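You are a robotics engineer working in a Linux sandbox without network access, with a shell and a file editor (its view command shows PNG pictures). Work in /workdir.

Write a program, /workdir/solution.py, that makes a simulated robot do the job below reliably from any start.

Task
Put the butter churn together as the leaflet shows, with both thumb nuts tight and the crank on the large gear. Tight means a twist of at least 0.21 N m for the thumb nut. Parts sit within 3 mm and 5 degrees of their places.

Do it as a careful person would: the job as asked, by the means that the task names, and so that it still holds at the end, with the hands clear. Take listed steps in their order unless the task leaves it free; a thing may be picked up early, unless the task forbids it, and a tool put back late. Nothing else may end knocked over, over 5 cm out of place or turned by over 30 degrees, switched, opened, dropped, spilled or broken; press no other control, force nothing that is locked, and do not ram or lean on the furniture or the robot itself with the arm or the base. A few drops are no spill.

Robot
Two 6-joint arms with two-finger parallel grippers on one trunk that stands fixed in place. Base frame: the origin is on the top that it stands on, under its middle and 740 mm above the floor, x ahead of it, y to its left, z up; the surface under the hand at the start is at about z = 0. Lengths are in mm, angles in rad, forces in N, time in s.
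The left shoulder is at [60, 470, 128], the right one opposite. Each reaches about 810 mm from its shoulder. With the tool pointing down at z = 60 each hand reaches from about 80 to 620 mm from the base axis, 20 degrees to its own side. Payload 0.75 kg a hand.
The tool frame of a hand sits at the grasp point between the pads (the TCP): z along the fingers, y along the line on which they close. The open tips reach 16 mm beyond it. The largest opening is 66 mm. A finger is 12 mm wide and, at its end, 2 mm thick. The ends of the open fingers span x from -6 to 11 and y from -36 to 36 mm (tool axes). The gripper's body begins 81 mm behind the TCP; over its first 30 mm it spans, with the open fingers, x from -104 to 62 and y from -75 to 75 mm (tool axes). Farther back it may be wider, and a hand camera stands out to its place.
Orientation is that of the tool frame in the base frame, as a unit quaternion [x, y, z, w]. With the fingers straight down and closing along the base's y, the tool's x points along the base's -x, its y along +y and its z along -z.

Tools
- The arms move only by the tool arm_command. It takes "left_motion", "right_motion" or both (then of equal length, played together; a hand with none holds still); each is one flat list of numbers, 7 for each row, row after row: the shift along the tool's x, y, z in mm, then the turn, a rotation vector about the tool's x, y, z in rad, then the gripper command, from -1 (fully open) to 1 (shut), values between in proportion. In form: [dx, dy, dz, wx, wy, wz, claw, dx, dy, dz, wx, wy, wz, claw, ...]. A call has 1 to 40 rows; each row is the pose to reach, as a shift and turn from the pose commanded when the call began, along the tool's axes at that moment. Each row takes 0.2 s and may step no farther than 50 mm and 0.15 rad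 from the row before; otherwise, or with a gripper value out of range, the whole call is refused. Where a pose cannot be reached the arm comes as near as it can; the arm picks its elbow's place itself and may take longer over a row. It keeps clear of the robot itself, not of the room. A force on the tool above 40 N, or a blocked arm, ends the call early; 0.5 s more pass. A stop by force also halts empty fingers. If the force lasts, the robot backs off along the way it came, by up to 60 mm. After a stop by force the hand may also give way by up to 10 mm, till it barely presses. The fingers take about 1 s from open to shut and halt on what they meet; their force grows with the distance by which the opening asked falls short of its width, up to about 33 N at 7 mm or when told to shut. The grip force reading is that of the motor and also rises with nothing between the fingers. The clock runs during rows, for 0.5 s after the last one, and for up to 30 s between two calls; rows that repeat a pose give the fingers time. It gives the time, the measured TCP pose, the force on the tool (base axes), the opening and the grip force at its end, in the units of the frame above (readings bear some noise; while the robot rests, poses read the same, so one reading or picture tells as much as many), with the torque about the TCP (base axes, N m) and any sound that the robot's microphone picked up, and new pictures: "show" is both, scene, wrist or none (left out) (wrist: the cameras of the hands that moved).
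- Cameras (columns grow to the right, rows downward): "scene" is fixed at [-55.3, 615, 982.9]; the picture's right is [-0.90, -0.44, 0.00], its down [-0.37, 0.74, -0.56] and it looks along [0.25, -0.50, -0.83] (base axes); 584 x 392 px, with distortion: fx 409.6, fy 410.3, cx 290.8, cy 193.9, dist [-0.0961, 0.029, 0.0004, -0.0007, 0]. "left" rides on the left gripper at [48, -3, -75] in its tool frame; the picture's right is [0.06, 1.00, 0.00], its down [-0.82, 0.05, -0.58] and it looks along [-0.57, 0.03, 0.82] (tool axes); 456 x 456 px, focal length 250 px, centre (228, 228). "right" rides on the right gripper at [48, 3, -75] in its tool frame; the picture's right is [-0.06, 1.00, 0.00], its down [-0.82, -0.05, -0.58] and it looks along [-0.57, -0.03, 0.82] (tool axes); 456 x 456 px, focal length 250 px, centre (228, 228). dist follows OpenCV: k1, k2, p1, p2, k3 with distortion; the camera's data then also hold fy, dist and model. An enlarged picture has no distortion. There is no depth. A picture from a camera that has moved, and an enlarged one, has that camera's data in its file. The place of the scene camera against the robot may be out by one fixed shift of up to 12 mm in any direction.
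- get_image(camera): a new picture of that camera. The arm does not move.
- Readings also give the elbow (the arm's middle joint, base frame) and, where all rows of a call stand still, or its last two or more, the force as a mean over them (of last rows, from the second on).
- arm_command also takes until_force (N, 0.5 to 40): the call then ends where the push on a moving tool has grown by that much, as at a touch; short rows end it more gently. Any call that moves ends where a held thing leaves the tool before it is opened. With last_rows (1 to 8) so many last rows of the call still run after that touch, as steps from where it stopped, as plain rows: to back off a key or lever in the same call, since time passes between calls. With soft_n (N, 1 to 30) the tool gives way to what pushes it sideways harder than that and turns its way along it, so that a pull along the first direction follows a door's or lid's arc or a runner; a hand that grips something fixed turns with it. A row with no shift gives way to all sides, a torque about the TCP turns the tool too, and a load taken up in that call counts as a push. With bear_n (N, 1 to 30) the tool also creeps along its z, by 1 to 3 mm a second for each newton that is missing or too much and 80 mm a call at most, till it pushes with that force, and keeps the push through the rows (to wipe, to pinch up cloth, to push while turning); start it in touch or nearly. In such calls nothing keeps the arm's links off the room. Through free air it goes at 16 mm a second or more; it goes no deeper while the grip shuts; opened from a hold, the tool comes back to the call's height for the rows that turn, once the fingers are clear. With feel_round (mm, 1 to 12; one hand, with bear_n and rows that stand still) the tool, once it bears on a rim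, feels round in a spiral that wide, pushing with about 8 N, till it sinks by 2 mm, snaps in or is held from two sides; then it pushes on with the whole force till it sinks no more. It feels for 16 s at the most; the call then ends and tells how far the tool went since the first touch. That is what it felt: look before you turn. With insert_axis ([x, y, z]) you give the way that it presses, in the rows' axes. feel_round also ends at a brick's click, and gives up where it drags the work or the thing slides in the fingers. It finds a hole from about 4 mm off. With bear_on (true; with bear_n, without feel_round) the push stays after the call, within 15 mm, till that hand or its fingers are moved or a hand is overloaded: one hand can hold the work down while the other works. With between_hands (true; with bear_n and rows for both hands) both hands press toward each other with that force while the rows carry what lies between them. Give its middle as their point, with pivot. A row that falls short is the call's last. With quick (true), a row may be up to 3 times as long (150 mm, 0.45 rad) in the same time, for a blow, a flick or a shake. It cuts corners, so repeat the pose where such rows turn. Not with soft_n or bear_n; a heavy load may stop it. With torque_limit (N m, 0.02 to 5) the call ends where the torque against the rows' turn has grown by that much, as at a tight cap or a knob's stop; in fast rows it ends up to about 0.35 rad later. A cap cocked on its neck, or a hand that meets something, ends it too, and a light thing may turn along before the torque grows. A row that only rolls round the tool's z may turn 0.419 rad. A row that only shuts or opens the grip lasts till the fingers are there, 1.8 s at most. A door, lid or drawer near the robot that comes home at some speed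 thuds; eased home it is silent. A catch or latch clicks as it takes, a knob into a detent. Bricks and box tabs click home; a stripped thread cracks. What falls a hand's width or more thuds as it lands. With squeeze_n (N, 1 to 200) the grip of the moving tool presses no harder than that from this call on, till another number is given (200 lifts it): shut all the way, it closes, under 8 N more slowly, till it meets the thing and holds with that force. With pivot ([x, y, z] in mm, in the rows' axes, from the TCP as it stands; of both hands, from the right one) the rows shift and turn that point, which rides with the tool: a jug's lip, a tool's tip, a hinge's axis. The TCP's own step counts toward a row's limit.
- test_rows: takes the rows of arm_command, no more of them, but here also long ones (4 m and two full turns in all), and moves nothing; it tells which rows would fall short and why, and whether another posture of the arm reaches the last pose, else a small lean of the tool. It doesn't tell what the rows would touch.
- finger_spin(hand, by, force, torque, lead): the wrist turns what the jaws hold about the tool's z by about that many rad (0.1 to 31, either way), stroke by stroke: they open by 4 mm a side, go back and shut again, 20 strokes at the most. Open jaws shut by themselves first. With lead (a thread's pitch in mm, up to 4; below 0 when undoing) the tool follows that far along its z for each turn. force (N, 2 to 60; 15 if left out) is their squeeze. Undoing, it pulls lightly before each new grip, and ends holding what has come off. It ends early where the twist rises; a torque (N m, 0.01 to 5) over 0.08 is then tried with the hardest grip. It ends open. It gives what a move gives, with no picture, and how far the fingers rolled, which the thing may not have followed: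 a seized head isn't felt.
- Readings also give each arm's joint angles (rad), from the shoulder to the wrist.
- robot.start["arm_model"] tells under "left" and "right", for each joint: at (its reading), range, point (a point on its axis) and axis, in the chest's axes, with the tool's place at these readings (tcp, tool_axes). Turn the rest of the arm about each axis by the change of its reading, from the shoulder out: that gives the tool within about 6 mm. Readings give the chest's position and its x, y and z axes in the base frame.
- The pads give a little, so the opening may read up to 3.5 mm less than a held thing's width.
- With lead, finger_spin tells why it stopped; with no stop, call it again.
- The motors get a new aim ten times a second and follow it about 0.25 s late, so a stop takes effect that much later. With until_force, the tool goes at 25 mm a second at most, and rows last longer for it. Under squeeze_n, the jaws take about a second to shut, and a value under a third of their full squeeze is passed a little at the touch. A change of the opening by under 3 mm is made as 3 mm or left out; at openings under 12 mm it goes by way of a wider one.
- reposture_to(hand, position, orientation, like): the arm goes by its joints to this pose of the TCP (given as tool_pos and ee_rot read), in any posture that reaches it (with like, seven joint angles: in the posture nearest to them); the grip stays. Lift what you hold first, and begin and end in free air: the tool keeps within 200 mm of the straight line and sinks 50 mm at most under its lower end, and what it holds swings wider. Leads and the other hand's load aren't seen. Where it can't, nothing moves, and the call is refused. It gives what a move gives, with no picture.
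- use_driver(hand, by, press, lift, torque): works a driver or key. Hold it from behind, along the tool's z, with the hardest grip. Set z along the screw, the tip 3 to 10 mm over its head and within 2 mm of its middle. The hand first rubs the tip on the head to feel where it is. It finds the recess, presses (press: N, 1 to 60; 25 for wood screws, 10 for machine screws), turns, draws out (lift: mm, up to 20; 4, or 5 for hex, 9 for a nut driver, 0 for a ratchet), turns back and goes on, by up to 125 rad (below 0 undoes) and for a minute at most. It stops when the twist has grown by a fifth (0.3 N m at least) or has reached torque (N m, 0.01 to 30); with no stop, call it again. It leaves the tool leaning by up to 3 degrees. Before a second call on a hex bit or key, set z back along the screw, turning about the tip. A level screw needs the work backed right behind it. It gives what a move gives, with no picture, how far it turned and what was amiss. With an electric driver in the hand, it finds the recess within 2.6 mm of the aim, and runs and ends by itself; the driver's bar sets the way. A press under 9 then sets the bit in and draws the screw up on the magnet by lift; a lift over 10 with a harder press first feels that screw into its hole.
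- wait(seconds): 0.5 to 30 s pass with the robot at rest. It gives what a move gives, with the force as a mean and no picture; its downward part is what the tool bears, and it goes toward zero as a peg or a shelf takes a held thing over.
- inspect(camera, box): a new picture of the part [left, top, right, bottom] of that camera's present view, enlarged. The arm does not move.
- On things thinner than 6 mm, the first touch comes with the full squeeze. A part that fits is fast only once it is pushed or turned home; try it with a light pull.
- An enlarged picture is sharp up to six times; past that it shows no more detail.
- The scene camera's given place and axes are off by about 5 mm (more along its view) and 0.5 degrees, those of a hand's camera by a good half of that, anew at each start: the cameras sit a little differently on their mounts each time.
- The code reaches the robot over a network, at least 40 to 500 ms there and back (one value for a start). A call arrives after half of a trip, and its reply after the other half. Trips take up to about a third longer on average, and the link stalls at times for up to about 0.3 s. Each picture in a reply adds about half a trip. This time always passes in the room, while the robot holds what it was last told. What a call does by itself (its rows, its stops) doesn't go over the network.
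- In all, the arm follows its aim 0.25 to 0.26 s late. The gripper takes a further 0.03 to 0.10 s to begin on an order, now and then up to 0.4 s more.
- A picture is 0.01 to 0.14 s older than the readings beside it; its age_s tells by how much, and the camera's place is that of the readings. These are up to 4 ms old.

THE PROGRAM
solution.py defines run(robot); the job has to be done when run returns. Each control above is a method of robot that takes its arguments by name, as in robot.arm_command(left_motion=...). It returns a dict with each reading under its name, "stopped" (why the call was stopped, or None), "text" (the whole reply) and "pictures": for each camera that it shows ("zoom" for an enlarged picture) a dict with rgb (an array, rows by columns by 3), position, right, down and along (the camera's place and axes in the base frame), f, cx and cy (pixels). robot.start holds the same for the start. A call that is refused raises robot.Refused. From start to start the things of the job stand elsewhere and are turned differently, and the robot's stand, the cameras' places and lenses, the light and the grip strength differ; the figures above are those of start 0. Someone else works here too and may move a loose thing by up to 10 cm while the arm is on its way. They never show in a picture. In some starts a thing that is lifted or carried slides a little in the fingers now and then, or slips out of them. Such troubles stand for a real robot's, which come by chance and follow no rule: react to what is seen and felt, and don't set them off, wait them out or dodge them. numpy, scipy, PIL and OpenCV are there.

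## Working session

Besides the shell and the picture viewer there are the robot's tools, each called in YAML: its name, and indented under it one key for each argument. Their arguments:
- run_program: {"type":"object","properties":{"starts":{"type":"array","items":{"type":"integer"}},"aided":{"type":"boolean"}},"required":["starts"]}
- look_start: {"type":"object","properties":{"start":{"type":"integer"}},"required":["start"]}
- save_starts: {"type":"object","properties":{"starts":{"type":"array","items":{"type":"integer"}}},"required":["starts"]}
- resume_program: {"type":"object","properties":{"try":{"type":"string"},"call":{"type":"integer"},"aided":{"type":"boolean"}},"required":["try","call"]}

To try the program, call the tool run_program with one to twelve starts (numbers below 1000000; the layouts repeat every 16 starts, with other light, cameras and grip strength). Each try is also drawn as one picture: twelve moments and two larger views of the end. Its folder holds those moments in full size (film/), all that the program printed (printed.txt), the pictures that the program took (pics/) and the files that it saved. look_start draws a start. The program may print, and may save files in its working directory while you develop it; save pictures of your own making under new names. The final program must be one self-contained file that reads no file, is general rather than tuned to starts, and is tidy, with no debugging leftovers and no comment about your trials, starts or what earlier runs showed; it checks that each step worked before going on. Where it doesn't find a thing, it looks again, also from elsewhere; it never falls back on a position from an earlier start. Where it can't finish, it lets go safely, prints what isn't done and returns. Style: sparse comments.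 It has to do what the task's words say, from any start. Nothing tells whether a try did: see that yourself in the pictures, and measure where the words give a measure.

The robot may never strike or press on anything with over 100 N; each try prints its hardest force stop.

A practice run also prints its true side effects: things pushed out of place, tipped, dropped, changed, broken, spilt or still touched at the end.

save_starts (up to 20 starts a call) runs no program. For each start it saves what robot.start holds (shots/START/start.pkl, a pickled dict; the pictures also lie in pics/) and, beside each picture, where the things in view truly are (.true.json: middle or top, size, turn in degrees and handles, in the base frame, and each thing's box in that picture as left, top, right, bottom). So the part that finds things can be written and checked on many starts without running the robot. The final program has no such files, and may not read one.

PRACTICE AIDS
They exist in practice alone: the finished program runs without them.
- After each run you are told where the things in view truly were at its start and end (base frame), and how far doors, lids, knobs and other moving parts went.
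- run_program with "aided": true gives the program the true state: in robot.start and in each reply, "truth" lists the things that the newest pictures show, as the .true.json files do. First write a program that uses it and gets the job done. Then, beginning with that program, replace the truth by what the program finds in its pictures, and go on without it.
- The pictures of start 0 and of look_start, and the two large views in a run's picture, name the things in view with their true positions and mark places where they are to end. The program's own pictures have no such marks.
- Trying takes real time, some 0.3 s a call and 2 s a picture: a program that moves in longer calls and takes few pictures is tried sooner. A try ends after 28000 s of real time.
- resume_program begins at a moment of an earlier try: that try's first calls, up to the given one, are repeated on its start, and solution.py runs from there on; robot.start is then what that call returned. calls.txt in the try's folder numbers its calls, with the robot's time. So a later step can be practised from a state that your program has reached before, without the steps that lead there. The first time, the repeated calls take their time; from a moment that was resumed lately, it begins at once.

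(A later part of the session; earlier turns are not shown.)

```bash
cd /workdir && cat src/f_bench.py src/g_search.py
```

```text
# ---------------------------------------------------------------- looking

class Bench:
    """The robot, the things on the table and what the hand cameras tell of them."""

    KINDS = ["stand", "lid", "dasher", "jar", "nut", "nut", "small gear", "large gear", "crank", "tray", "tray"]

    def __init__(self, robot):
        self.robot, self.belief = robot, Belief()
        self.arms = [Arm(robot, self.belief, side) for side in ("left", "right")]
        self.things = [Thing(self.belief, kind) for kind in self.KINDS]

    def thing(self, kind):
        return next(t for t in self.things if t.kind == kind)

    def room(self, arm):
        return Room(arm, self.things, arm.width, arm.held, arm.held and arm.held.local)

    def park(self, arm):
        x, y, _ = arm.linkage.shoulder
        rest = arm.tool.inverse(pose((x + 200, y, 330), pointing(0)))
        if abs(rest - arm.tool.q).max() > 0.1:
            arm.travel(self.room(arm).route(rest), 28)
        if arm.adrift:
            arm.zero()

    def travel(self, arm, T):
        for other in self.arms:
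            if other is not arm:
                self.park(other)
        arm.travel(self.room(arm).route(arm.tool.inverse(T)), 18 if arm.held else 28)

    def picture(self, arm):
        return View(self.robot.get_image(camera=arm.side)["pictures"][arm.side])

    def close_up(self, arm, points):
        """An enlarged picture round some points of the base frame, or None if they are out of view."""
        seen = apply(inv(arm.camera.world()), points)
        uv = 228 + 250 * seen[:, :2] / seen[:, 2:].clip(1)
        uv = uv[(abs(uv - 228) < 228).all(1)]
        if not len(uv):
            return None
        half = np.clip(np.ptp(uv, axis=0).max() * 0.6 + 8, 38, 227)
        middle = np.clip((uv.min(0) + uv.max(0)) / 2, half, 456 - half)
        box = [int(v) for v in (*(middle - half), *(middle + half))]
        return View(self.robot.inspect(camera=arm.side, box=box)["pictures"]["zoom"])

    def screens(self, arm, thing, T):
        """What may hide a thing that stands at T in the camera's frame."""
        eye = inv(arm.camera.world())
        screens = [(inv(arm.camera.local), [planes(s) for s in hand_solids(arm.width)[:4]], 1.0)]
        for other in self.things:
            if other.known and other is not thing and other.shape.solids:
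                place = T @ other.local if other.parent is thing else eye @ other.world()
                screens.append((place, other.shape.solids, 0.2 if other.fitted and thing.fitted else 1.0))
        return screens

    def match(self, arm, view, thing):
        T, J = self.belief.relative(arm.camera, thing)
        return Match(view, thing.shape, T, J @ self.belief.cov @ J.T, self.screens(arm, thing, T)).run()

    def observe(self, arm, view, thing):
        """Refine a thing's pose. True if it is seen, False if it is missed, None if it is not in view."""
        if view is None:
            return None
        match = self.match(arm, view, thing)
        if len(match.edges) < 30:
            return None
        if match.quality < 0.55:
            return False
        self.belief.update(arm.camera, thing, match.seen, match.information)
        return True

    def look(self, arm):
        view = self.picture(arm)
        return {t: self.observe(arm, view, t) for t in self.things if t.known and t.kind != "tray"}

    def study(self, arm, thing, points=None):
        return self.observe(arm, self.close_up(arm, thing.points() if points is None else points), thing)

    def sight_fingers(self, arm, view):
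        T, J = self.belief.relative(arm.camera, arm.tool)
        match = Match(view, finger_shape(arm.width), T, J @ self.belief.cov @ J.T, []).run()
        if match.quality > 0.75:
            self.belief.update(arm.camera, arm.tool, match.seen, match.information)

    def vantage(self, arm, point, distance, slant=None, bearing=None):
        """A tool pose that shows point in the clear upper part of the picture, or None."""
        ray = apply(arm.camera.local, np.array([0, -0.4, 0.92]) * distance)
        room, options = self.room(arm), []
        for lean in np.arange(-30, 51, 10) * DEG:
            for yaw in np.arange(24) * PI / 12:
                R = pointing(yaw, lean)
                T = pose(point - R @ ray, R)
                q = arm.tool.inverse(T)
                cost = arm.strain(q) + 0.3 * norm(q - arm.tool.q) + 4 * (lean - (slant or 0)) ** 2
                options.append((cost + (0 if bearing is None else 2 * wrap(yaw - bearing) ** 2), T))
        for cost, T in sorted(options, key=lambda o: o[0]):
            if cost < np.inf and room.cost(T, 15) < np.inf:
                return T
        return None


# ---------------------------------------------------------------- finding things

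class Sweep:
    """Guesses (x, y, yaw) at where a picture shows a shape that stands on the table."""

    def __init__(self, view, eye, shape, masks, clear):
        self.view, self.eye, self.shape, self.masks, self.clear = view, eye, shape, masks, clear
        edges = shape.edges[abs(shape.edges[:, 5]) < 0.5]
        edges = edges[~blocked(edges[:, :3], np.array([0, 0, 1e4]), shape.solids, -0.15)]
        self.edges = edges[np.linspace(0, len(edges) - 1, 70).astype(int)]

    def seeds(self, count):
        """Guesses that put a spot of the shape on a pixel of its colour; small patches get their share."""
        colour, spots = next(iter(self.shape.spots.items()))
        mask = cv2.morphologyEx(np.uint8(self.masks[colour] & self.clear), cv2.MORPH_OPEN, np.ones((2, 2)))
        _, labels, stats, _ = cv2.connectedComponentsWithStats(mask)
        pixels, area = np.argwhere(mask)[:, ::-1], stats[labels[mask > 0], cv2.CC_STAT_AREA]
        if not len(pixels):
            return np.zeros((0, 3))
        weight = 1 / area.clip((self.shape.girth * self.view.f / self.eye[2, 3]) ** 2)
        count = min(count, 60 * len(pixels))
        rays = self.view.rays(RNG.choice(pixels, count, p=weight / weight.sum())) @ self.eye[:3, :3].T
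        x, y, z = RNG.choice(spots, count).T
        points = self.eye[:2, 3] + rays[:, :2] * ((z + 2 - self.eye[2, 3]) / rays[:, 2].clip(None, -0.01))[:, None]
        yaw = RNG.uniform(0, self.shape.period, count)
        return np.c_[points - np.c_[x * np.cos(yaw) - y * np.sin(yaw), x * np.sin(yaw) + y * np.cos(yaw)], yaw]

    def scores(self, guesses, blur):
        view, back = self.view, inv(self.eye)
        R = back[:3, :3] @ Rotation.from_rotvec(guesses * (0, 0, 1)).as_matrix()
        p = apply(back, guesses * (1, 1, 0) + (0, 0, 2))
        uv, normals = view.project_all(R, p, self.edges)
        score = (view.support(uv, normals, blur, self.shape.contrast) * view.at(self.clear, uv)).mean(1)
        for colour, spots in self.shape.spots.items():
            uv = view.pixels(spots @ R.transpose(0, 2, 1) + p[:, None])
            shown = view.inside(uv) & view.at(self.clear, uv)
            score *= 0.1 + ((view.at(self.masks[colour], uv) & shown).sum(1) / (shown.sum(1) + 1)) ** 1.5
        return score

    def distinct(self, guesses, blur, count):
        scores, kept = self.scores(guesses, blur), []
        guesses = guesses[np.argsort(-scores)[:(scores > 0.06).sum()]]
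        while len(guesses) and len(kept) < count:
            kept.append(guesses[0])
            apart = norm(guesses[:, :2] - guesses[0, :2], axis=1) / self.shape.radius
            if self.shape.radius > 35 and self.shape.period:
                apart += abs(wrap(guesses[:, 2] - guesses[0, 2], self.shape.period))
            guesses = guesses[apart > (0.5 if self.shape.radius > 35 else 1.2)]
        return np.reshape(kept, (-1, 3))

    def run(self, allowed):
        """The likeliest poses in the camera's frame."""
        guesses = self.seeds(40000 if "any" in self.shape.spots else 12000)
        guesses = guesses[allowed(guesses[:, :2])]
        grain = self.eye[2, 3] / self.view.f
        coarse, fine = (1.1 * 2 ** round(np.log2(max(max(self.shape.radius, 25) / grain / k, 1))) for k in (22, 44))
        for blur, count in ((coarse, 10), (fine, 6)):
            if len(guesses):
                scale = blur * grain * np.array([1, 1, 1.5 / self.shape.radius])
                guesses = self.distinct(guesses, blur, count)[:, None] + scale * RNG.standard_normal((200, 3))
                guesses = guesses.reshape(-1, 3)
        return [inv(self.eye) @ flat(x, y, 2, yaw) for x, y, yaw in (self.distinct(guesses, fine, 3) if len(guesses) else [])]


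class Search(Bench):
    REGION = np.array([(0, -620), (560, 780)])
    STATIONS = [(330, 170), (330, 470), (170, 330), (450, 330), (330, -130), (330, -370), (170, -260), (450, -260),
                (200, 30), (450, 30), (200, 600), (420, 620), (200, -480), (420, -500)]

    def unscreened(self, arm, view, thing):
        """A mask of the pixels that show neither the fingers nor another known thing."""
        mask = np.ones(view.rgb.shape[:2], np.uint8)
        solids = [apply(inv(arm.camera.local), s) for s in hand_solids(arm.width)[:4]]
        for other in self.things:
            if other.known and thing not in (other, other.parent) and other.shape.solids:
                solids += [apply(inv(arm.camera.world()) @ other.world(), s) for s in other.shape.bulk]
        for solid in solids:
            if solid[:, 2].max() > 20:
                cv2.fillConvexPoly(mask, cv2.convexHull(view.pixels(solid).clip(-9999, 9999).astype(np.int32)), 0)
        return cv2.erode(mask, np.ones((3, 3), np.uint8)) > 0

    def vacant(self, thing, places):
        """At which places a thing could stand, among the things that are known."""
        free = ((places > self.REGION[0]) & (places < self.REGION[1])).all(1)
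        for other in self.things:
            kinds = {other.kind, thing.kind}
            if other.known and other is not thing and ("tray" not in kinds or kinds <= {"tray", "stand"}):
                if other.world()[2, 3] < 12:
                    free &= norm(places - other.world()[:2, 3], axis=1) > 0.8 * (other.shape.girth + thing.shape.girth)
        return free

    def sweep(self, arm, view, white, thing):
        eye = arm.camera.world()

        def allowed(places):
            return self.vacant(thing, places) & (norm(places - eye[:2, 3], axis=1) < 120 + eye[2, 3])
        return Sweep(view, eye, thing.shape, view.colours(white), self.unscreened(arm, view, thing)).run(allowed)

    def trial(self, arm, view, thing, T, slack, tries=500):
        """A match that starts from pose T in the camera's frame, pinned to its line of sight."""
        J = adjoint(inv(arm.camera.world() @ T)) @ arm.camera.jacobian()
        cov = J @ self.belief.cov @ J.T + np.diag(spread(40, 2.5, 0.5, 30) ** 2)
        sight = T[:3, :3].T @ T[:3, 3] / norm(T[:3, 3])
        pinned = np.diag(np.r_[np.zeros(5), (thing.shape.radius / slack / 1.5) ** 2])
        pinned[:3, :3] = (np.eye(3) - np.outer(sight, sight)) / slack ** 2
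        middle = adjoint(pose((0, 0, -thing.shape.edges[:, 2].mean())))
        cov = np.linalg.inv(np.linalg.inv(cov) + middle.T @ pinned @ middle)
        return Match(view, thing.shape, T, cov, self.screens(arm, thing, T)).run(tries)

    def best_twin(self, arm, view, thing, T):
        """The best match among the turns at which a thing looks much the same."""
        trials = [self.trial(arm, view, thing, T @ flat(0, 0, 0, yaw), 0.6, 200) for yaw in thing.shape.twins]
        return max(trials, key=lambda match: match.quality + match.crown)

    def spot(self, arm, view, thing):
        """Look for a thing anywhere in a picture, and make sure of it in an enlarged one."""
        small, white = thing.shape.radius < 40, view.white()
        for T in self.sweep(arm, view, white, thing):
            turned = yaw_of(thing.local) - yaw_of(arm.camera.world() @ T)
            rough = self.trial(arm, view, thing, T @ flat(0, 0, 0, turned - wrap(turned, thing.shape.period or 1)), 2.5)
            if rough.shown() < 0.62 or rough.quality < (0.3 if small else 0.65):
                continue
            zoom = self.close_up(arm, apply(arm.camera.world() @ rough.T, thing.shape.points))
            guesses = [rough.T] + (self.sweep(arm, zoom, white, thing)[:2] if small else [])
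            match = max((self.trial(arm, zoom, thing, T, 1.5, 1500) for T in guesses), key=lambda m: m.quality)
            if match.quality > 0.5:
                match = self.best_twin(arm, zoom, thing, match.T)
            if match.quality > {"tray": 0.8, "large gear": 0.6}.get(thing.kind, 0.7) and match.shown() > 0.62:
                self.put_on_table(thing, arm.camera.world() @ match.T)
                self.belief.update(arm.camera, thing, match.seen, match.information)
                return True
        return False

    def put_on_table(self, thing, T):
        level = thing.kind in ("stand", "tray")
        thing.put(None, flat(*T[:2, 3], 0 if level else 2.5, yaw_of(T)),
                  spread(100, 0.1, 0.03, 20) if level else spread(100, 2, 0.8, 20))
        thing.known = True

    def scan(self, arm):
        """Refine what is known and look for the rest."""
        view, missed = self.picture(arm), set()
        for thing in self.things:
            if thing.known and thing.kind != "tray":
                self.observe(arm, view, thing)
        for thing in self.things:
            if not thing.known and thing.kind not in missed and not self.spot(arm, view, thing):
                missed.add(thing.kind)

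    def visit(self, place, distance, bearing=None):
        """Scan a place on the table with the nearer arm."""
        arm = self.arms[int(place[1] < 20)]
        T = self.vantage(arm, np.array([*place, 0.0]), distance, -15 * DEG, bearing)
        if T is not None:
            self.travel(arm, T)
            self.scan(arm)

    def survey(self, wanted):
        for bearing in (None, PI / 2, -PI / 2):
            for place in self.STATIONS:
                if all(thing.known for thing in wanted):
                    return
                self.visit(place, 450, bearing)

    def locate(self, thing):
        """Find a thing that has moved: near where it was, then anywhere."""
        for distance, bearing in ((330, None), (330, PI / 2), (330, -PI / 2), (450, PI)):
            if not thing.known:
                self.visit(thing.local[:2, 3], distance, bearing)
        self.survey([thing])
        if not thing.known:
            raise Trouble("the %s is not to be seen" % thing.kind)

    def lose(self, thing, why):
        thing.put(None, thing.world(), np.zeros(6))
        thing.known = thing.fitted = False
        raise Trouble("the %s %s" % (thing.kind, why))

    def confirm(self, arm, thing):
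        """Make sure of a thing from near by, and of which way round it lies."""
        view = self.close_up(arm, thing.points())
        if not self.observe(arm, view, thing):
            self.lose(thing, "is not where it was")
        if len(thing.shape.twins) > 1:
            T = self.belief.relative(arm.camera, thing)[0]
            turned = yaw_of(inv(T) @ self.best_twin(arm, view, thing, T).T)
            return thing.spin(turned - wrap(turned, thing.shape.twins[1]))
        return np.eye(4)
```

```bash
cd /workdir && cat src/h_handling.py
```

```text
# ---------------------------------------------------------------- picking and placing

ANY_TURN = np.arange(24) * PI / 12


class Hold:
    """Where the fingertips go on a part, and at which turns about the upright they may close."""

    def __init__(self, point, width, turns=ANY_TURN, spare=14.0, pad=2.5, cost=0.0):
        self.point, self.turns, self.pad, self.cost = np.array(point, float), turns, pad, cost
        self.width, self.opening = width, width + spare

    def grasps(self, lean):
        """Poses of the tool in the part's frame."""
        for yaw in self.turns:
            R = pointing(yaw, lean)
            yield pose(self.point + (0, 0, 5 * abs(np.sin(lean))) - R @ (self.pad, 0, 16), R)

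    def felt(self, arm):
        return max(self.width - 4, 1.5) < arm.width < self.width + 3


HOLDS = {
    "jar": [Hold((50 * np.cos(a), 50 * np.sin(a), JAR_TOP - 24), 4, (a - PI / 2, a + PI / 2), 22)
            for a in np.arange(16) * PI / 8],
    "dasher": [Hold((0, 0, 103), 11.8, spare=18)],
    "lid": [Hold((66, 0, 7), 36, (PI,)), Hold((-66, 0, 7), 36, (0,))],
    "nut": [Hold((0, 0, 4), 27.2, np.arange(12) * PI / 6 + PI / 12, pad=0)],
    "small gear": [Hold((0, 0, 11), 17.6)],
    "large gear": [Hold((0, 0, 11.5), 19)],
    "crank": [Hold((-12, 0, 2), 22, (0,)), Hold((25.6, 0, 18), 18, np.arange(2, 23) * PI / 12, 18, cost=1.5)],
}


class Seat:
    """A place for a part: its mating point goes to spot on base, at one of the turns.

    It slides down from the height entry, past rims of (height, thing to aim at or None).
    """

    def __init__(self, base, spot, entry, rims=(), turns=ANY_TURN, mate=(0, 0, 0)):
        self.base, self.spot, self.mate = base, pose(spot), pose(mate)
        self.entry, self.rims, self.turns = entry, rims, turns

    def centre(self):
        return self.base.world() @ self.spot if self.base else self.spot

    def world(self, yaw, lift=0.0):
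        return self.centre() @ flat(0, 0, lift, yaw) @ inv(self.mate)

    def misfit(self, T):
        """Where a part at pose T has its mating point, in the seat's frame."""
        return inv(self.centre()) @ T @ self.mate


class Hands(Search):
    HOVER = 50.0
    SLIDE = np.array([1, 0.2, 1, 0.4 * DEG, 2 * DEG, 0.6 * DEG])

    def placing(self, room, grasp, seat):
        """The easiest turn at which a part held by grasp goes to its seat, and its cost."""
        def cost(yaw):
            above = room.cost(seat.world(yaw, seat.entry + 12) @ grasp, 4)
            return above if above == np.inf else above + room.arm.strain(room.arm.tool.inverse(seat.world(yaw) @ grasp))
        return min((cost(yaw), yaw) for yaw in seat.turns)

    def plan(self, arm, part, seat, holds=None):
        """The cheapest hold and grasp with which one arm takes a part to its seat."""
        holds, options = holds or HOLDS[part.kind], []
        room = Room(arm, self.things, holds[0].opening)
        for hold in holds:
            for lean in np.array([0, 12, -12, 24, -24, 36]) * DEG:
                for grasp in hold.grasps(lean):
                    T = part.world() @ grasp
                    cost = room.cost(T) + arm.strain(arm.tool.inverse(raised(T, self.HOVER))) + 15 * lean ** 2
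                    options.append((cost + hold.cost + self.whim * RNG.random(), hold, grasp))
        best = (np.inf, None, None)
        for cost, hold, grasp in sorted(options, key=lambda o: o[0]):
            if cost + 1 >= best[0]:
                break
            if seat:
                cost += self.placing(Room(arm, self.things, hold.opening, part, inv(grasp)), grasp, seat)[0]
            if cost < best[0]:
                best = (cost, hold, grasp)
        return (*best, arm)

    def seize(self, arm, part, hold, grasp):
        """Bring the open fingers round a thing by sight, and shut them."""
        def over(height):
            return raised(part.world() @ grasp, height)
        arm.grip(hold.opening)
        self.travel(arm, over(self.HOVER))
        part.loosen(spread(1, 0, 0, 1))
        self.look(arm)
        spun = inv(self.confirm(arm, part))
        grasp, point = spun @ grasp, apply(spun, hold.point)
        above = min(part.shape.height - point[2] + 6, 30 if part.kind != "dasher" else 48)
        arm.straight(over(above))
        arm.settle(over(above), 1.5)
        if self.study(arm, part) is False:
            self.lose(part, "is not where it was")
        arm.straight(over(2))
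        arm.settle(over(0))
        arm.relax()
        arm.grip(0, squeeze_n=200)
        if not hold.felt(arm):
            part.loosen(spread(4, 1, 2, 10))
            raise Trouble("the fingers missed the %s" % part.kind)
        return point

    def pick(self, arm, part, hold, grasp, lift=30):
        point = self.seize(arm, part, hold, grasp)
        local = inv(arm.tool.world()) @ part.world()
        local[1, 3] -= apply(local, point)[1]
        part.put(arm.tool, local, spread(1, 1, 2, 3))
        arm.held, arm.hold, part.fitted = part, hold, False
        arm.rise(lift, 8)
        self.gauge(arm)

    def gauge(self, arm):
        """Measure how the part lies in the fingers."""
        part = arm.held
        view = self.close_up(arm, apply(part.world(), part.shape.points * 1.15))
        for doubt in (2, 4, 7):
            part.loosen(self.SLIDE * doubt, inv(part.local))
            if self.observe(arm, view, part):
                return
        raise Trouble("the %s has shifted in the fingers" % part.kind)

    def watch(self, arm, seat, part):
        """Measure a part and the work round its seat in one picture."""
        view = self.close_up(arm, apply(seat.centre(), rod(max(45, part.shape.radius + 15), -10, seat.entry + 25)))
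        if arm.held:
            part.loosen(self.SLIDE, inv(part.local))
        return {t: self.observe(arm, view, t) for t in self.things if t is part or t.known and (t.fitted or t.kind == "stand")}

    def offset(self, arm, seat, yaw, q=None):
        """How far the held part's mating point is from its seat: x, y, height and turn."""
        T = seat.misfit(arm.tool.forward(arm.tool.q if q is None else q) @ arm.held.local)
        return np.r_[T[:3, 3], wrap(yaw_of(T) - yaw)]

    def posture(self, arm, seat, yaw, wanted):
        """The joints that give a wanted offset with the waist and the elbow left as they are."""
        q, free = arm.tool.q.copy(), np.eye(6)[[1, 3, 4, 5]]
        for _ in range(3):
            now = self.offset(arm, seat, yaw, q)
            rates = np.array([self.offset(arm, seat, yaw, q + 1e-4 * joint) - now for joint in free]) * 1e4
            q += np.linalg.solve(rates.T, wanted - now) @ free
        return q

    def aim(self, arm, seat, yaw, wanted, within=0.4):
        """Nudge the wrist till a dip of the shoulder alone would give the wanted offset."""
        levers = np.array([0, 0, 0, 200, 200, np.hypot(0.5 * arm.held.shape.radius, norm((arm.held.local @ seat.mate)[:2, 3]))])
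        for _ in range(9):
            q = self.posture(arm, seat, yaw, wanted)
            miss = (q - arm.tool.q) * levers
            if norm(miss) < within:
                break
            arm.follow([np.where(abs(miss) > within / 2, q, arm.tool.q)])

    def dip(self, arm, seat, yaw, height):
        q = arm.tool.q.copy()
        q[1] = self.posture(arm, seat, yaw, (0, 0, height, 0))[1]
        arm.follow([q], 2, False)
        return self.offset(arm, seat, yaw)[2]

    def scrub(self, arm, seat, yaw, height, radius):
        """Rub the part round a small circle while the shoulder bears down toward height."""
        now, shoulder = self.offset(arm, seat, yaw), self.posture(arm, seat, yaw, (0, 0, height, 0))[1]
        path = np.array([self.posture(arm, seat, yaw, now + (*aside, 0, 0)) for aside in polygon(radius, 10) + [(radius, 0), (0, 0)]])
        path[:, 1] = shoulder
        arm.follow(path, 0.9, False)
        return self.offset(arm, seat, yaw)[2]

    def engage(self, arm, seat, yaw, level, guide=None):
        """Peck and rub lightly, ever farther round, till the part slips past the rim at level."""
        for k, aside in enumerate([(0, 0)] * 2 + polygon(1.3, 3) + polygon(-2.2, 5)):
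            if self.offset(arm, seat, yaw)[2] < level + 1.2:
                self.dip(arm, seat, yaw, level + 3.5)
            if k:
                self.watch(arm, seat, arm.held)
            centre = apply(inv(seat.centre()) @ guide.world(), (0, 0, guide.shape.height))[:2] if guide else (0, 0)
            turned = (0, 0, 1, -1)[k % 4] * 4 * DEG * (arm.held.shape.radius < 50)
            self.aim(arm, seat, yaw, (*np.add(centre, aside), level, turned))
            height = self.dip(arm, seat, yaw, level - 5)
            if height < level - 2.5 or self.scrub(arm, seat, yaw, level - 5, 1.5 if k == 1 else 1) < level - 2.5:
                return
        raise Trouble("the %s does not go in" % arm.held.kind)

    def lower(self, arm, seat, yaw):
        """Let the part down in steps till something bears it, and tell at which height."""
        height = self.offset(arm, seat, yaw)[2]
        while True:
            goal = max(height - max(6, 0.6 * height), -2.5)
            arm.straight(seat.world(yaw, goal) @ inv(arm.held.local), max(3, height / 8), goal > 3 and not seat.rims)
            self.watch(arm, seat, arm.held)
            height = self.offset(arm, seat, yaw)[2]
            if height > goal + 2.5 or goal < 0:
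                return height

    def approach(self, arm, seat):
        """Carry the part to just above its seat; gives the turn at which it is to go in."""
        part, room = arm.held, self.room(arm)
        cost, yaw = self.placing(room, inv(part.local), seat)
        if cost == np.inf:
            raise Trouble("the %s cannot reach its place in this grip" % part.kind)

        def over(lift):
            return seat.world(yaw, seat.entry + lift) @ inv(part.local)
        # A small part hides its seat, so that is first seen from a little way behind.
        behind = pose(over(0)[:3, 0] * (-35, -35, 0)) @ over(18)
        peek = seat.base and part.shape.radius < 50 and room.cost(behind, 6) < np.inf
        self.travel(arm, behind if peek else over(15))
        self.gauge(arm)
        stand = self.thing("stand")
        stand.loosen(spread(0.5, 0, 0, 0.3))
        seen = self.look(arm)
        if seat.base and seen[stand] is False and not any(hit for t, hit in seen.items() if t.fitted):
            self.lose(stand, "is not where it was")
        if peek:
            self.watch(arm, seat, part)
            arm.straight(over(12))
        arm.straight(over(4), 6)
        arm.settle(over(4), 1.5)
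        self.watch(arm, seat, part)
        return yaw

    def place(self, arm, seat):
        part, stand = arm.held, self.thing("stand")
        yaw = self.approach(arm, seat)
        for level, guide in seat.rims:
            self.engage(arm, seat, yaw, level, guide)
        for _ in range(3):
            height = self.lower(arm, seat, yaw)
            if height < 2.5:
                break
            self.engage(arm, seat, yaw, height)
        else:
            raise Trouble("the %s does not go down" % part.kind)
        self.release(arm, stand if seat.base else None)

    def release(self, arm, base):
        part, hold = arm.held, arm.hold
        arm.relax()
        arm.held = None
        part.put(base, inv(base.world()) @ part.world() if base else part.world(), spread(1, 1.5, 1.5, 3))
        part.fitted = base is not None
        arm.grip(hold.opening)
        arm.rise(min(part.shape.height - hold.point[2], 42) + 18)

    def table_seats(self, part, arms):
        """Bare places on the table with the turns at which a part has room there, the handiest first."""
        places = np.mgrid[140:440:30, -330:460:30].reshape(2, -1).T
        far = np.max([abs(norm(places - arm.linkage.shoulder[:2], axis=1) - 350) for arm in arms], axis=0)
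        hulls = [planes(other.points()[:, :2]) for other in self.things if other.known and other is not part]
        for place in places[np.argsort(far + 0.5 * abs(places[:, 0] - 240))]:
            outlines = (apply(flat(*place, 0, yaw), part.shape.points)[:, :2] for yaw in ANY_TURN)
            roomy = [all((points @ hull[:, :2].T + hull[:, 2]).min(0).max() > 18 for hull in hulls) for points in outlines]
            if any(roomy):
                yield Seat(None, (*place, 0), 12, turns=ANY_TURN[roomy])

    def relay(self, part, seat):
        """The cheapest plan that puts a part down where the arm nearest to its seat can take it, and that place."""
        taker = min(self.arms, key=lambda arm: norm(arm.linkage.shoulder - seat.centre()[:3, 3]))
        giver = min(self.arms, key=lambda arm: self.plan(arm, part, None)[0])
        best, lying = (np.inf, None, None), (part.parent, part.local)
        for k, rest in enumerate(islice(self.table_seats(part, (giver, taker)), 30)):
            if k > 3 and best[0] < np.inf:
                break
            cost, hold, grasp, _ = plan = self.plan(giver, part, rest)
            if cost < best[0]:
                yaw = self.placing(Room(giver, self.things, hold.opening, part, inv(grasp)), grasp, rest)[1]
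                part.parent, part.local = None, rest.world(yaw)
                cost += self.plan(taker, part, seat)[0]
                part.parent, part.local = lying
                rest.turns = [turn for turn in rest.turns if abs(wrap(turn - yaw)) < 0.3]
                best = min(best, (cost, plan, rest), key=lambda b: b[0])
        return best
```

```bash
cd /workdir && cat src/i_churn.py dev/main.py dev/hooks.py
```

```text
# ---------------------------------------------------------------- the job

class Churn(Hands):
    LID_Z = SHOULDER_Z - SPIGOT - 0.3
    NUT_DOWN, NUT_START, PITCH = LID_Z + LID_TOP, 154.5, 1.25
    SWING, TIGHT, AWKWARD = 2.8, 0.34, 8.5

    def __init__(self, robot):
        super().__init__(robot)
        self.stand, self.lid, self.dasher, self.jar, *self.nuts, self.small, self.large, self.crank = self.things[:9]
        self.whim = 0.0

    # Bringing a part to its seat.

    def route_of(self, part, seat):
        """A plan, and the place on the table where it is to end if it does not lead to the seat."""
        plan = min((self.plan(arm, part, seat) for arm in self.arms), key=lambda p: p[0])
        if plan[0] > self.AWKWARD:
            cost, first, rest = self.relay(part, seat)
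            if cost < plan[0]:
                return first, rest
        if plan[0] == np.inf:
            raise Trouble("the %s cannot be taken hold of" % part.kind)
        return plan, None

    def fetch(self, part, seat):
        """Pick a part up, after putting it within reach if need be; gives the arm that holds it."""
        for _ in range(3):
            (_, hold, grasp, arm), rest = self.route_of(part, seat)
            self.pick(arm, part, hold, grasp, max(seat.entry + 12 if part.fitted else 0, 30))
            if rest is None:
                return arm
            self.place(arm, rest)
            self.look(arm)
        raise Trouble("the %s cannot be brought within reach" % part.kind)

    def sits(self, arm, part, seat):
        """Look whether a part that has been let go is in its seat."""
        for doubt in (0, 3, 6):
            if doubt:
                part.loosen(spread(doubt, doubt, doubt, 2 * doubt))
                T = self.vantage(arm, seat.centre()[:3, 3], 200 + part.shape.radius, 15 * DEG, RNG.uniform(-PI, PI))
                if T is not None:
                    self.travel(arm, T)
            if self.watch(arm, seat, part)[part]:
                misfit = seat.misfit(part.world())
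                if norm(misfit[:3, 3]) < 2.5 and tilt_of(misfit) < 3 * DEG:
                    return True
                if doubt:
                    return False
        self.lose(part, "is not in its place")

    def fit(self, part, seat_of):
        """One go at a part; True once it is seen to sit."""
        for thing in (self.stand, part):
            if not thing.known:
                self.locate(thing)
        seat = seat_of()
        arm = next((arm for arm in self.arms if arm.held is part), None) or self.fetch(part, seat)
        self.place(arm, seat)
        return self.sits(arm, part, seat)

    def recover(self):
        """After a mishap: find out what the hands still hold, and bring them clear."""
        for arm in self.arms:
            if arm.held and not arm.hold.felt(arm):
                part, arm.held = arm.held, None
                part.put(None, part.world(), np.zeros(6))
                part.known = False
            if arm.held or arm.tool.world()[2, 3] < 300:
                arm.relax()
                if not arm.held and arm.opening == 0:
                    arm.grip(min(arm.width + 14, arm.WIDEST))
                arm.rise(40)

    def persist(self, name, attempt, goes=7):
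        for go in range(goes):
            self.whim = min(go, 2)
            try:
                if attempt():
                    return
            except Trouble as trouble:
                print("%s: %s" % (name, trouble))
                self.recover()
        raise Trouble(name)

    # The seats.

    def jar_seat(self):
        depth = BASE_Z - RECESS_Z
        return Seat(self.stand, (0, 0, RECESS_Z), depth, [(depth - 0.3, None)])

    def dasher_seat(self):
        return Seat(self.stand, (0, 0, RECESS_Z + JAR_FLOOR), JAR_TOP - JAR_FLOOR)

    def lid_seat(self):
        shaft = RECESS_Z + JAR_FLOOR + DASHER_TOP - self.LID_Z
        rims = [(shaft - 1.5, self.dasher), (STUD_Z - self.LID_Z - SPIGOT - 1.5, None)]
        return Seat(self.stand, (0, 0, self.LID_Z), shaft, rims, (0, PI))

    def nut_seat(self, post):
        return Seat(self.stand, (post, 0, self.NUT_START), STUD_Z - self.NUT_START, [(STUD_Z - self.NUT_START - 1, None)])

    def small_seat(self):
        height = self.NUT_DOWN - RECESS_Z - JAR_FLOOR
        entry = DASHER_TOP - height
        return Seat(self.dasher, (0, 0, height), entry, [(entry - 0.5, None)], np.arange(4) * PI / 2)

    def large_seat(self):
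        phase = (PI - yaw_of(inv(self.lid.world()) @ self.small.world()) * SMALL_TEETH) / LARGE_TEETH
        entry = PIN_TOP - LID_TOP
        return Seat(self.lid, (0, PIN_Y, LID_TOP), entry, [(entry - 0.5, None)], phase + np.arange(LARGE_TEETH) * 2 * PI / LARGE_TEETH)

    def crank_seat(self):
        return Seat(self.large, (0, 0, HUB_TOP), 13.6, [(13, None)], np.arange(4) * PI / 2, (CRANK_HOLE, 0, 0))

    # The thumb nuts.

    def spare_reach(self, arm, post):
        T = pose(apply(self.stand.world(), (post, 0, self.NUT_START + 32)) - arm.tool.errors[9:12], pointing(0))
        return arm.linkage.stretch(T)

    def screwing_arm(self, post):
        return max(self.arms, key=lambda arm: self.spare_reach(arm, post))

    def draw_near(self, post):
        """Slide the stand a little by a stud, if no hand can stand upright over that."""
        if not self.stand.known:
            self.locate(self.stand)
        arm = self.screwing_arm(post)
        spare = self.spare_reach(arm, post)
        if spare > 7:
            return True
        way = (arm.linkage.shoulder - apply(self.stand.world(), (post, 0, 0))) * (1, 1, 0)
        hold = Hold((post, 0, self.NUT_DOWN + 4), 8, spare=18)
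        cost, _, grasp, _ = self.plan(arm, self.stand, None, [hold])
        if cost == np.inf:
            raise Trouble("a post is out of reach")
        self.seize(arm, self.stand, hold, grasp)
        start = arm.tool.world()
        arm.straight(pose(way / norm(way) * min(1.1 * (14 - spare), 30)) @ start, 2, False)
        arm.relax()
        arm.grip(hold.opening)
        self.stand.local = pose((arm.tool.world() - start)[:3, 3] * (1, 1, 0)) @ self.stand.local
        self.stand.loosen(spread(2, 0, 0, 6), pose((post, 0, 0)))
        arm.rise(40)
        self.look(arm)
        return False

    def straddle(self, arm, nut, angle, bias):
        """Stand the open fingers upright round the nut, with the wrist rolled to angle."""
        arm.roll(angle, 0.4)
        for doubt in (1, 0.3):
            self.stand.loosen(spread(doubt, 0, 0, doubt))
            nut.loosen(spread(0, 0.4 * doubt, 0, 8 * doubt))
            seen = self.watch(arm, self.nut_seat(nut.local[0, 3]), nut)
            if not any(seen.values()):
                self.lose(self.stand, "is not where it was")
            point = apply(nut.world(), (0, 0, 21))
            if doubt == 1:
                arm.settle(pose(point - bias, pointing(yaw_of(arm.tool.world() @ pose(R=rot_y(PI))))), 0.8)
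        return point

    def tighten(self, arm):
        """Turn on in small steps with the hardest grip; gives the greatest twist."""
        arm.grip(0, squeeze_n=200)
        peak, width = 0.0, arm.width
        for _ in range(25):
            if not arm.roll(arm.command[5] + 0.04, 0.02):
                break
            peak, width = max(peak, arm.twist()), min(width, arm.width)
            if peak >= self.TIGHT or peak > 0.15 and (arm.width > width + 0.6 or arm.twist() < peak - 0.08):
                break
        arm.roll(arm.tool.q[5] + arm.sag[5], 0.1)
        return peak

    def screw(self, nut, post):
        """Run a nut down its stud stroke by stroke, and tighten it."""
        if not self.stand.known:
            self.locate(self.stand)
        arm, seat = self.screwing_arm(post), self.nut_seat(post)
        arm.grip(38)
        hold = Hold((0, 0, 5), 27, spare=11, pad=0)
        room, T = self.room(arm), None
        T = min((nut.world() @ grasp for grasp in hold.grasps(0)),
                key=lambda T: room.cost(T) + norm(arm.tool.inverse(T) - arm.tool.q))
        self.travel(arm, raised(T, 18))
        self.look(arm)
        self.watch(arm, seat, nut)
        nut.put(self.stand, flat(post, 0, nut.local[2, 3], yaw_of(nut.local)), spread(0.2, 1, 0.5, 5))
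        arm.settle(pose(apply(nut.world(), (0, 0, 34)), T[:3, :3]), 1.5)
        arm.straight(pose(apply(nut.world(), (0, 0, 21)), T[:3, :3]), 5)
        bias, aimed, snug = np.zeros(3), None, False
        for _ in range(16):
            point = self.straddle(arm, nut, -0.5 if snug else -self.SWING, bias)
            print('   nut', P6(nut.local), 'stand', P6(self.stand.local), 'tool', arm.tool.world()[:3, 3] - point, 'bias', bias)
            left = nut.local[2, 3] - self.NUT_DOWN
            start = arm.tool.q[5]
            if snug:
                twist = self.tighten(arm)
                print('   twist', twist)
                done, snug = twist > 0.29 and left < 2, twist > 0.15
            else:
                arm.grip(0, squeeze_n=20)
                done, snug = False, not arm.roll(self.SWING, 0.2 if left > 2.5 else 0.12, torque_limit=0.1)
            turned = arm.tool.q[5] - start
            nut.local = nut.local @ flat(0, 0, -self.PITCH * turned / (2 * PI), -turned)
            arm.grip(38)
            if done:
                arm.rise(30)
                arm.zero()
                return True
        raise Trouble("the nut does not come tight")

    def assemble(self):
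        for arm in self.arms:
            self.sight_fingers(arm, View(self.robot.start["pictures"][arm.side]))
        for arm in self.arms:
            self.park(arm)
        self.survey(self.things)
        for name, step in self.steps():
            self.persist(name, step)

    def steps(self):
        yield "jar", lambda: self.fit(self.jar, self.jar_seat)
        yield "dasher", lambda: self.fit(self.dasher, self.dasher_seat)
        yield "lid", lambda: self.fit(self.lid, self.lid_seat)
        yield "prepare", self.prepare
        for k in (0, 1):
            yield "reach %d" % k, lambda: self.draw_near(self.posts[k])
            yield "nut %d" % k, lambda: self.fit(self.nuts[k], lambda: self.nut_seat(self.posts[k]))
            yield "screw %d" % k, lambda: self.screw(self.nuts[k], self.posts[k])
        yield "loosen", lambda: self.dasher.loosen(spread(0.4, 0, 0, 6)) or True
        yield "small gear", lambda: self.fit(self.small, self.small_seat)
        yield "large gear", lambda: self.fit(self.large, self.large_seat)
        yield "crank", lambda: self.fit(self.crank, self.crank_seat)
        yield "park", lambda: [self.park(arm) for arm in self.arms]

    def prepare(self):
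        self.dasher.put(self.stand, flat(*self.lid.local[:2, 3], RECESS_Z + JAR_FLOOR, yaw_of(self.dasher.local)), spread(0.5, 0.5, 0.1, 4))
        self.posts = sorted((-POST_X, POST_X), key=lambda x: apply(self.stand.world(), (x, 0, 0))[1])
        self.nuts.sort(key=lambda nut: nut.world()[1, 3])
        return True
RESUME = None
def run(robot):
    try:
        go(robot)
    except Exception:
        import traceback; print(traceback.format_exc()); _print('FAILED', traceback.format_exc()[-400:])
def go(robot):
    if RESUME:
        B = restore(robot, '/workdir/runs/%s/ck_%s.pkl' % RESUME); skip = RESUME[1]
    else:
        B = Churn(Logged(robot)); skip = None
        for arm in B.arms: B.sight_fingers(arm, View(robot.start['pictures'][arm.side]))
        for arm in B.arms: B.park(arm)
        B.survey(B.things); checkpoint(B, 'survey')
    if skip == 'survey': skip = None
    for name, step in B.steps():
        key = name.replace(' ', '')
        if skip:
            if key == skip: skip = None
            continue
        print('=== STEP', name, B.robot.n)
        B.persist(name, step)
        checkpoint(B, key)
    _print('DONE', B.robot.n, 'calls, clock', B.robot.last['clock'], 'troubles', TROUBLES)


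# ================= dev hooks
import pickle as _pk, time as _tm, os as _os
_print = print
_log = [None]
def print(*a, **k):
    if _log[0] is None: _log[0] = open('log.txt', 'w', buffering=1)
    _print(*a, file=_log[0], **k)
np.set_printoptions(precision=2, suppress=True, linewidth=170)
NAMES={'churn stand':'stand','churn jar':'jar','churn dasher':'dasher','churn lid':'lid','small gear':'small gear','large gear':'large gear','churn crank':'crank','thumb nut':'nut','grey prep tray':'tray','teal prep tray':'tray'}
class Logged:
    def __init__(s, robot, n=0):
        s.r = robot; s.start = robot.start; s.Refused = robot.Refused; s.n = n; s.truth = {}; s.note(robot.start); s.last = robot.start
    def note(s, o):
        for t in o.get('truth') or []:
            if t['name'] in NAMES:
                key = t['name'] + (str(t['centre'][1] > 100) if t['name'] == 'thumb nut' else '')
                s.truth[key] = t
    def __getattr__(s, name):
        f = getattr(s.r, name)
        def g(**kw):
            s.n += 1
            out = f(**kw); s.note(out); s.last = out
            if out.get('stopped'): print('  !! STOP', s.n, out['stopped'])
            extra = [l for l in out['text'].split('\n') if not l.startswith(('clock', 'left_', 'right_', 'chest', 'left joints', 'right joints', 'truth')) and 'times; it has' not in l]
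            if extra and name not in ('get_image', 'inspect'): print('  >>', s.n, name, ' | '.join(extra)[:500])
            return out
        return g
    def __getstate__(s): return {}
    def __setstate__(s, d): pass
def P6(T):
    return '(%.1f %.1f %.1f | %.1f %.1f yaw %.1f)' % (*T[:3, 3], *np.degrees(T[:2, 2]), np.degrees(yaw_of(T)))
DRAW = True
_cnt = [0]
_match0 = Bench.match
def _match(self, arm, view, thing):
    m = _match0(self, arm, view, thing)
    if len(m.edges) >= 30:
        d = step_of(inv(m.guess) @ m.T)
        print('    %d see %s %s f%d n%d q%.2f m%.2f' % (self.robot.n, arm.side[0], thing.kind, view.f, len(m.edges), m.quality, m.crown), d[:3], np.degrees(d[3:]))
        overlay(self, view, m)
        DUMP.append((thing.kind, m.T, m.quality, view.f, int(view.rgb.sum()), self.robot.n, arm.side, thing.parent is arm.tool, thing.fitted, m.edges))
    return m
DUMP = []
def overlay(self, view, m):
    if not hasattr(view, 'ov'): view.ov = cv2.resize(view.rgb, None, fx=2, fy=2, interpolation=cv2.INTER_CUBIC); view.n = self.robot.n
    for u in view.pixels(apply(m.T, m.edges[:, :3])):
        cv2.circle(view.ov, (int(u[0] * 32 + 8), int(u[1] * 32 + 8)), 14, (0, 255, 0) if m.quality > .55 else (255, 0, 255), -1, cv2.LINE_AA, 4)
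    cv2.imwrite('ov%04d.jpg' % view.n, view.ov[..., ::-1], [1, 88])
Bench.match = _match
import sys as _sys, types as _ty
def _module():
    m = _ty.ModuleType('churn'); _sys.modules['churn'] = m
    for k, v in list(globals().items()):
        if isinstance(v, type) and v.__module__ in (__name__, 'churn'): v.__module__ = 'churn'; setattr(m, k, v)
def checkpoint(obj, name):
    _module(); _pk.dump(DUMP, open('matches.pkl', 'wb'))
    _pk.dump((obj, obj.robot.n), open('ck_%s.pkl' % name, 'wb')); print('== CHECKPOINT', name, 'call', obj.robot.n)
def restore(robot, path):
    _module()
    obj, n = _pk.load(open(path, 'rb')); r = Logged(robot, n); obj.robot = r
    for a in obj.arms: a.robot = r
    for t in obj.things: t.shape = SHAPES[t.kind]
    return obj
def seed_truth(B):
    for key, t in B.robot.truth.items():
        if key in B.seeded: continue
        th = next(x for x in B.things if x.kind == NAMES[t['name']] and not x.known); B.seeded[key] = th
        z = 4 if th.kind not in ('stand', 'tray') and t['foot_top_z'][0] > 2 else 0
        big = th.kind in ('stand', 'tray')
        th.put(None, flat(*t['centre'][:2], z, t['yaw'] * DEG), spread(1, .1 if big else .5, .03 if big else .5, 1)); th.known = True
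MOVES = []
_follow0 = Arm.follow
def _follow(self, path, pace=28.0, learn=True):
    q0, c0, s0 = self.tool.q.copy(), self.command.copy(), self.sag.copy()
    r = _follow0(self, path, pace, learn)
    MOVES.append((self.side, self.robot.n, q0, c0, s0, np.array(path[-1]), self.command.copy(), self.tool.q.copy(), learn, self.held.kind if self.held else None))
    if VERBOSE: print('      %d want' % self.robot.n, ((path[-1] - q0) * 1000).round(0), 'miss', ((self.tool.q - path[-1]) * 1000).round(1), 'e', ((self.command - self.tool.q) * 1000).round(0))
    return r
VERBOSE = False
Arm.follow = _follow
_dip0 = Hands.dip
def _dip(self, arm, seat, yaw, height):
    o = self.offset(arm, seat, yaw); r = _dip0(self, arm, seat, yaw, height); n = self.offset(arm, seat, yaw)
    print('    %d dip to %.1f from' % (self.robot.n, height), o * (1, 1, 1, 57.3), 'got', n * (1, 1, 1, 57.3), )
    return r
Hands.dip = _dip
_trial0 = Search.trial
def _trial(self, arm, view, thing, T, slack, tries=500):
    m = _trial0(self, arm, view, thing, T, slack, tries)
    if view.f > 260 and (slack > 1 and m.quality > .45): print('      %d try %s f%d n%d q%.2f c%.2f' % (self.robot.n, thing.kind, view.f, len(m.edges), m.quality, m.crown), P6(arm.camera.world() @ m.T))
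    return m
Search.trial = _trial
_twin0 = Search.best_twin
def _twin(self, arm, view, thing, T):
    m = _twin0(self, arm, view, thing, T)
    print('      %d twin %s q%.2f c%.2f' % (self.robot.n, thing.kind, m.quality, m.crown), P6(arm.camera.world() @ m.T)); overlay(self, view, m)
    return m
Search.best_twin = _twin
_spot0 = Search.spot
def _spot(self, arm, view, thing):
    r = _spot0(self, arm, view, thing)
    if r: print('  %d FOUND %s' % (self.robot.n, thing.kind), P6(thing.world()))
    return r
Search.spot = _spot
def errors(B):
    out = []
    for t in B.things:
        tr = [x for x in B.robot.truth.values() if NAMES[x['name']] == t.kind]
        if not t.known or not tr: out.append('%s %s' % (t.kind, 'MISSING' if not t.known else '?')); continue
        W = t.world(); x = min(tr, key=lambda x: norm(W[:2, 3] - x['centre'][:2]))
        out.append('%s %.0f/%.0f' % (t.kind[:5], norm(W[:2, 3] - x['centre'][:2]), wrap(yaw_of(W) / DEG - x['yaw'], t.shape.period / DEG or 1)))
    return ' '.join(out)
TROUBLES = []
_tinit = Trouble.__init__
def _ti(self, *a):
    _tinit(self, *a); TROUBLES.append(a[0][:60]); print('  ## TROUBLE', *a)
Trouble.__init__ = _ti
def trace(cls, name, fmt):
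    f = getattr(cls, name)
    def g(self, *a, **k):
        r = f(self, *a, **k); print('  [%s] %d' % (name, self.robot.n), fmt(self, r, *a)); return r
    setattr(cls, name, g)
trace(Hands, 'plan', lambda s, r, arm, part, *a: '%s %s cost %.1f' % (arm.side, part.kind, r[0]) + (' lean %.0f yaw %.0f' % (180 - tilt_of(r[2]) / DEG, yaw_of(part.world() @ r[2] @ pose(R=rot_y(PI))) / DEG) if r[1] else ''))
trace(Hands, 'seize', lambda s, r, arm, part, hold, grasp: 'w %.1f gf %.1f' % (arm.width, arm.reply[arm.side + '_grip_force']) + ' off %s' % (step_of(inv(part.world() @ grasp) @ arm.tool.world()) * (1, 1, 1, 57, 57, 57)))
trace(Hands, 'gauge', lambda s, r, arm: 'w %.1f in hand %s' % (arm.width, P6(inv(arm.held.local) @ pose(R=rot_y(PI)))))
trace(Hands, 'lower', lambda s, r, arm, seat, yaw: P6(seat.misfit(arm.held.world())))
trace(Hands, 'approach', lambda s, r, arm, seat: P6(seat.misfit(arm.held.world())) + ' want yaw %.0f' % (r / DEG))
trace(Churn, 'sits', lambda s, r, arm, part, seat: '%s %s %s' % (part.kind, r, P6(seat.misfit(part.world()))))
trace(Churn, 'tighten', lambda s, r, arm: 'peak %.2f w %.1f' % (r, arm.width))
trace(Hands, 'scrub', lambda s, r, arm, seat, yaw, h, rad: 'r %.1f %s' % (rad, s.offset(arm, seat, yaw) * (1, 1, 1, 57.3)))
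```

```bash
cd /workdir; cat ev.sh show.sh; ls runs/024_start3 | head -30; grep -n "TROUBLE\|STOP\|>>\|=== STEP" runs/024_start3/log.txt | cut -c1-220 | head -60
```

```text
#!/bin/bash
# ev.sh run from to : events without vision lines
W=190 /workdir/show.sh $1 | awk -v a=${2:-0} -v b=${3:-99999} '{n=0; for(i=1;i<=5;i++) if ($i ~ /^[0-9]+$/) {n=$i; break}; if (n) last=n; if (last>=a && last<=b) print}' | grep -v "${X:- see \| try \| twin \|FOUND\|CHECKP\|>> \|^   nut \|^   twist}" | cut -c1-${C:-140}
#!/bin/bash
# show.sh [run] : filtered log
d=${1:-$(ls -d /workdir/runs/* | tail -1)}; [ -d "$d" ] || d=/workdir/runs/$d; f=$d/log.txt; [ -f $f ] || f=$d/printed.txt; grep -v "see . tray" $f | cut -c1-${W:-200}
calls.txt
ck_dasher.pkl
ck_jar.pkl
ck_lid.pkl
ck_loosen.pkl
ck_nut0.pkl
ck_nut1.pkl
ck_prepare.pkl
ck_reach0.pkl
ck_reach1.pkl
ck_screw0.pkl
ck_screw1.pkl
ck_smallgear.pkl
ck_survey.pkl
film
film.png
log.txt
matches.pkl
ov0010.jpg
ov0011.jpg
ov0017.jpg
ov0018.jpg
ov0019.jpg
ov0023.jpg
ov0026.jpg
ov0029.jpg
ov0036.jpg
ov0037.jpg
ov0038.jpg
ov0041.jpg
55:=== STEP jar 45
81:=== STEP dasher 81
123:=== STEP lid 118
157:=== STEP prepare 162
159:=== STEP reach 0 162
161:=== STEP nut 0 162
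193:=== STEP screw 0 195
251:  !! STOP 264 stopped in row 17 (right hand): the torque grew by the amount asked; the commanded pose is now the measured one
252:  >> 264 arm_command stopped in row 17 (right hand): the torque grew by the amount asked; the commanded pose is now the measured one
265:=== STEP reach 1 282
267:=== STEP nut 1 282
301:=== STEP screw 1 317
358:  !! STOP 388 stopped in row 18 (left hand): the torque grew by the amount asked; the commanded pose is now the measured one
359:  >> 388 arm_command stopped in row 18 (left hand): the torque grew by the amount asked; the commanded pose is now the measured one
438:=== STEP loosen 477
440:=== STEP small gear 477
446:  ## TROUBLE the small gear is not where it was
496:=== STEP large gear 530
507:  !! STOP 549 stopped in row 7 (right hand): the held thing left the tool; the commanded pose is now the measured one
508:  >> 549 arm_command heard: thud | stopped in row 7 (right hand): the held thing left the tool; the commanded pose is now the measured one
509:  ## TROUBLE the right arm was stopped: stopped in row 7 (right hand): the held thing left the tool; the commanded pose is now the measured one
532:  ## TROUBLE the large gear is not where it was
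545:  ## TROUBLE the large gear is not where it was
558:  ## TROUBLE the large gear is not where it was
570:  ## TROUBLE the large gear is not where it was
596:  ## TROUBLE the large gear is not where it was
613:  ## TROUBLE the large gear is not where it was
615:  ## TROUBLE large gear
```

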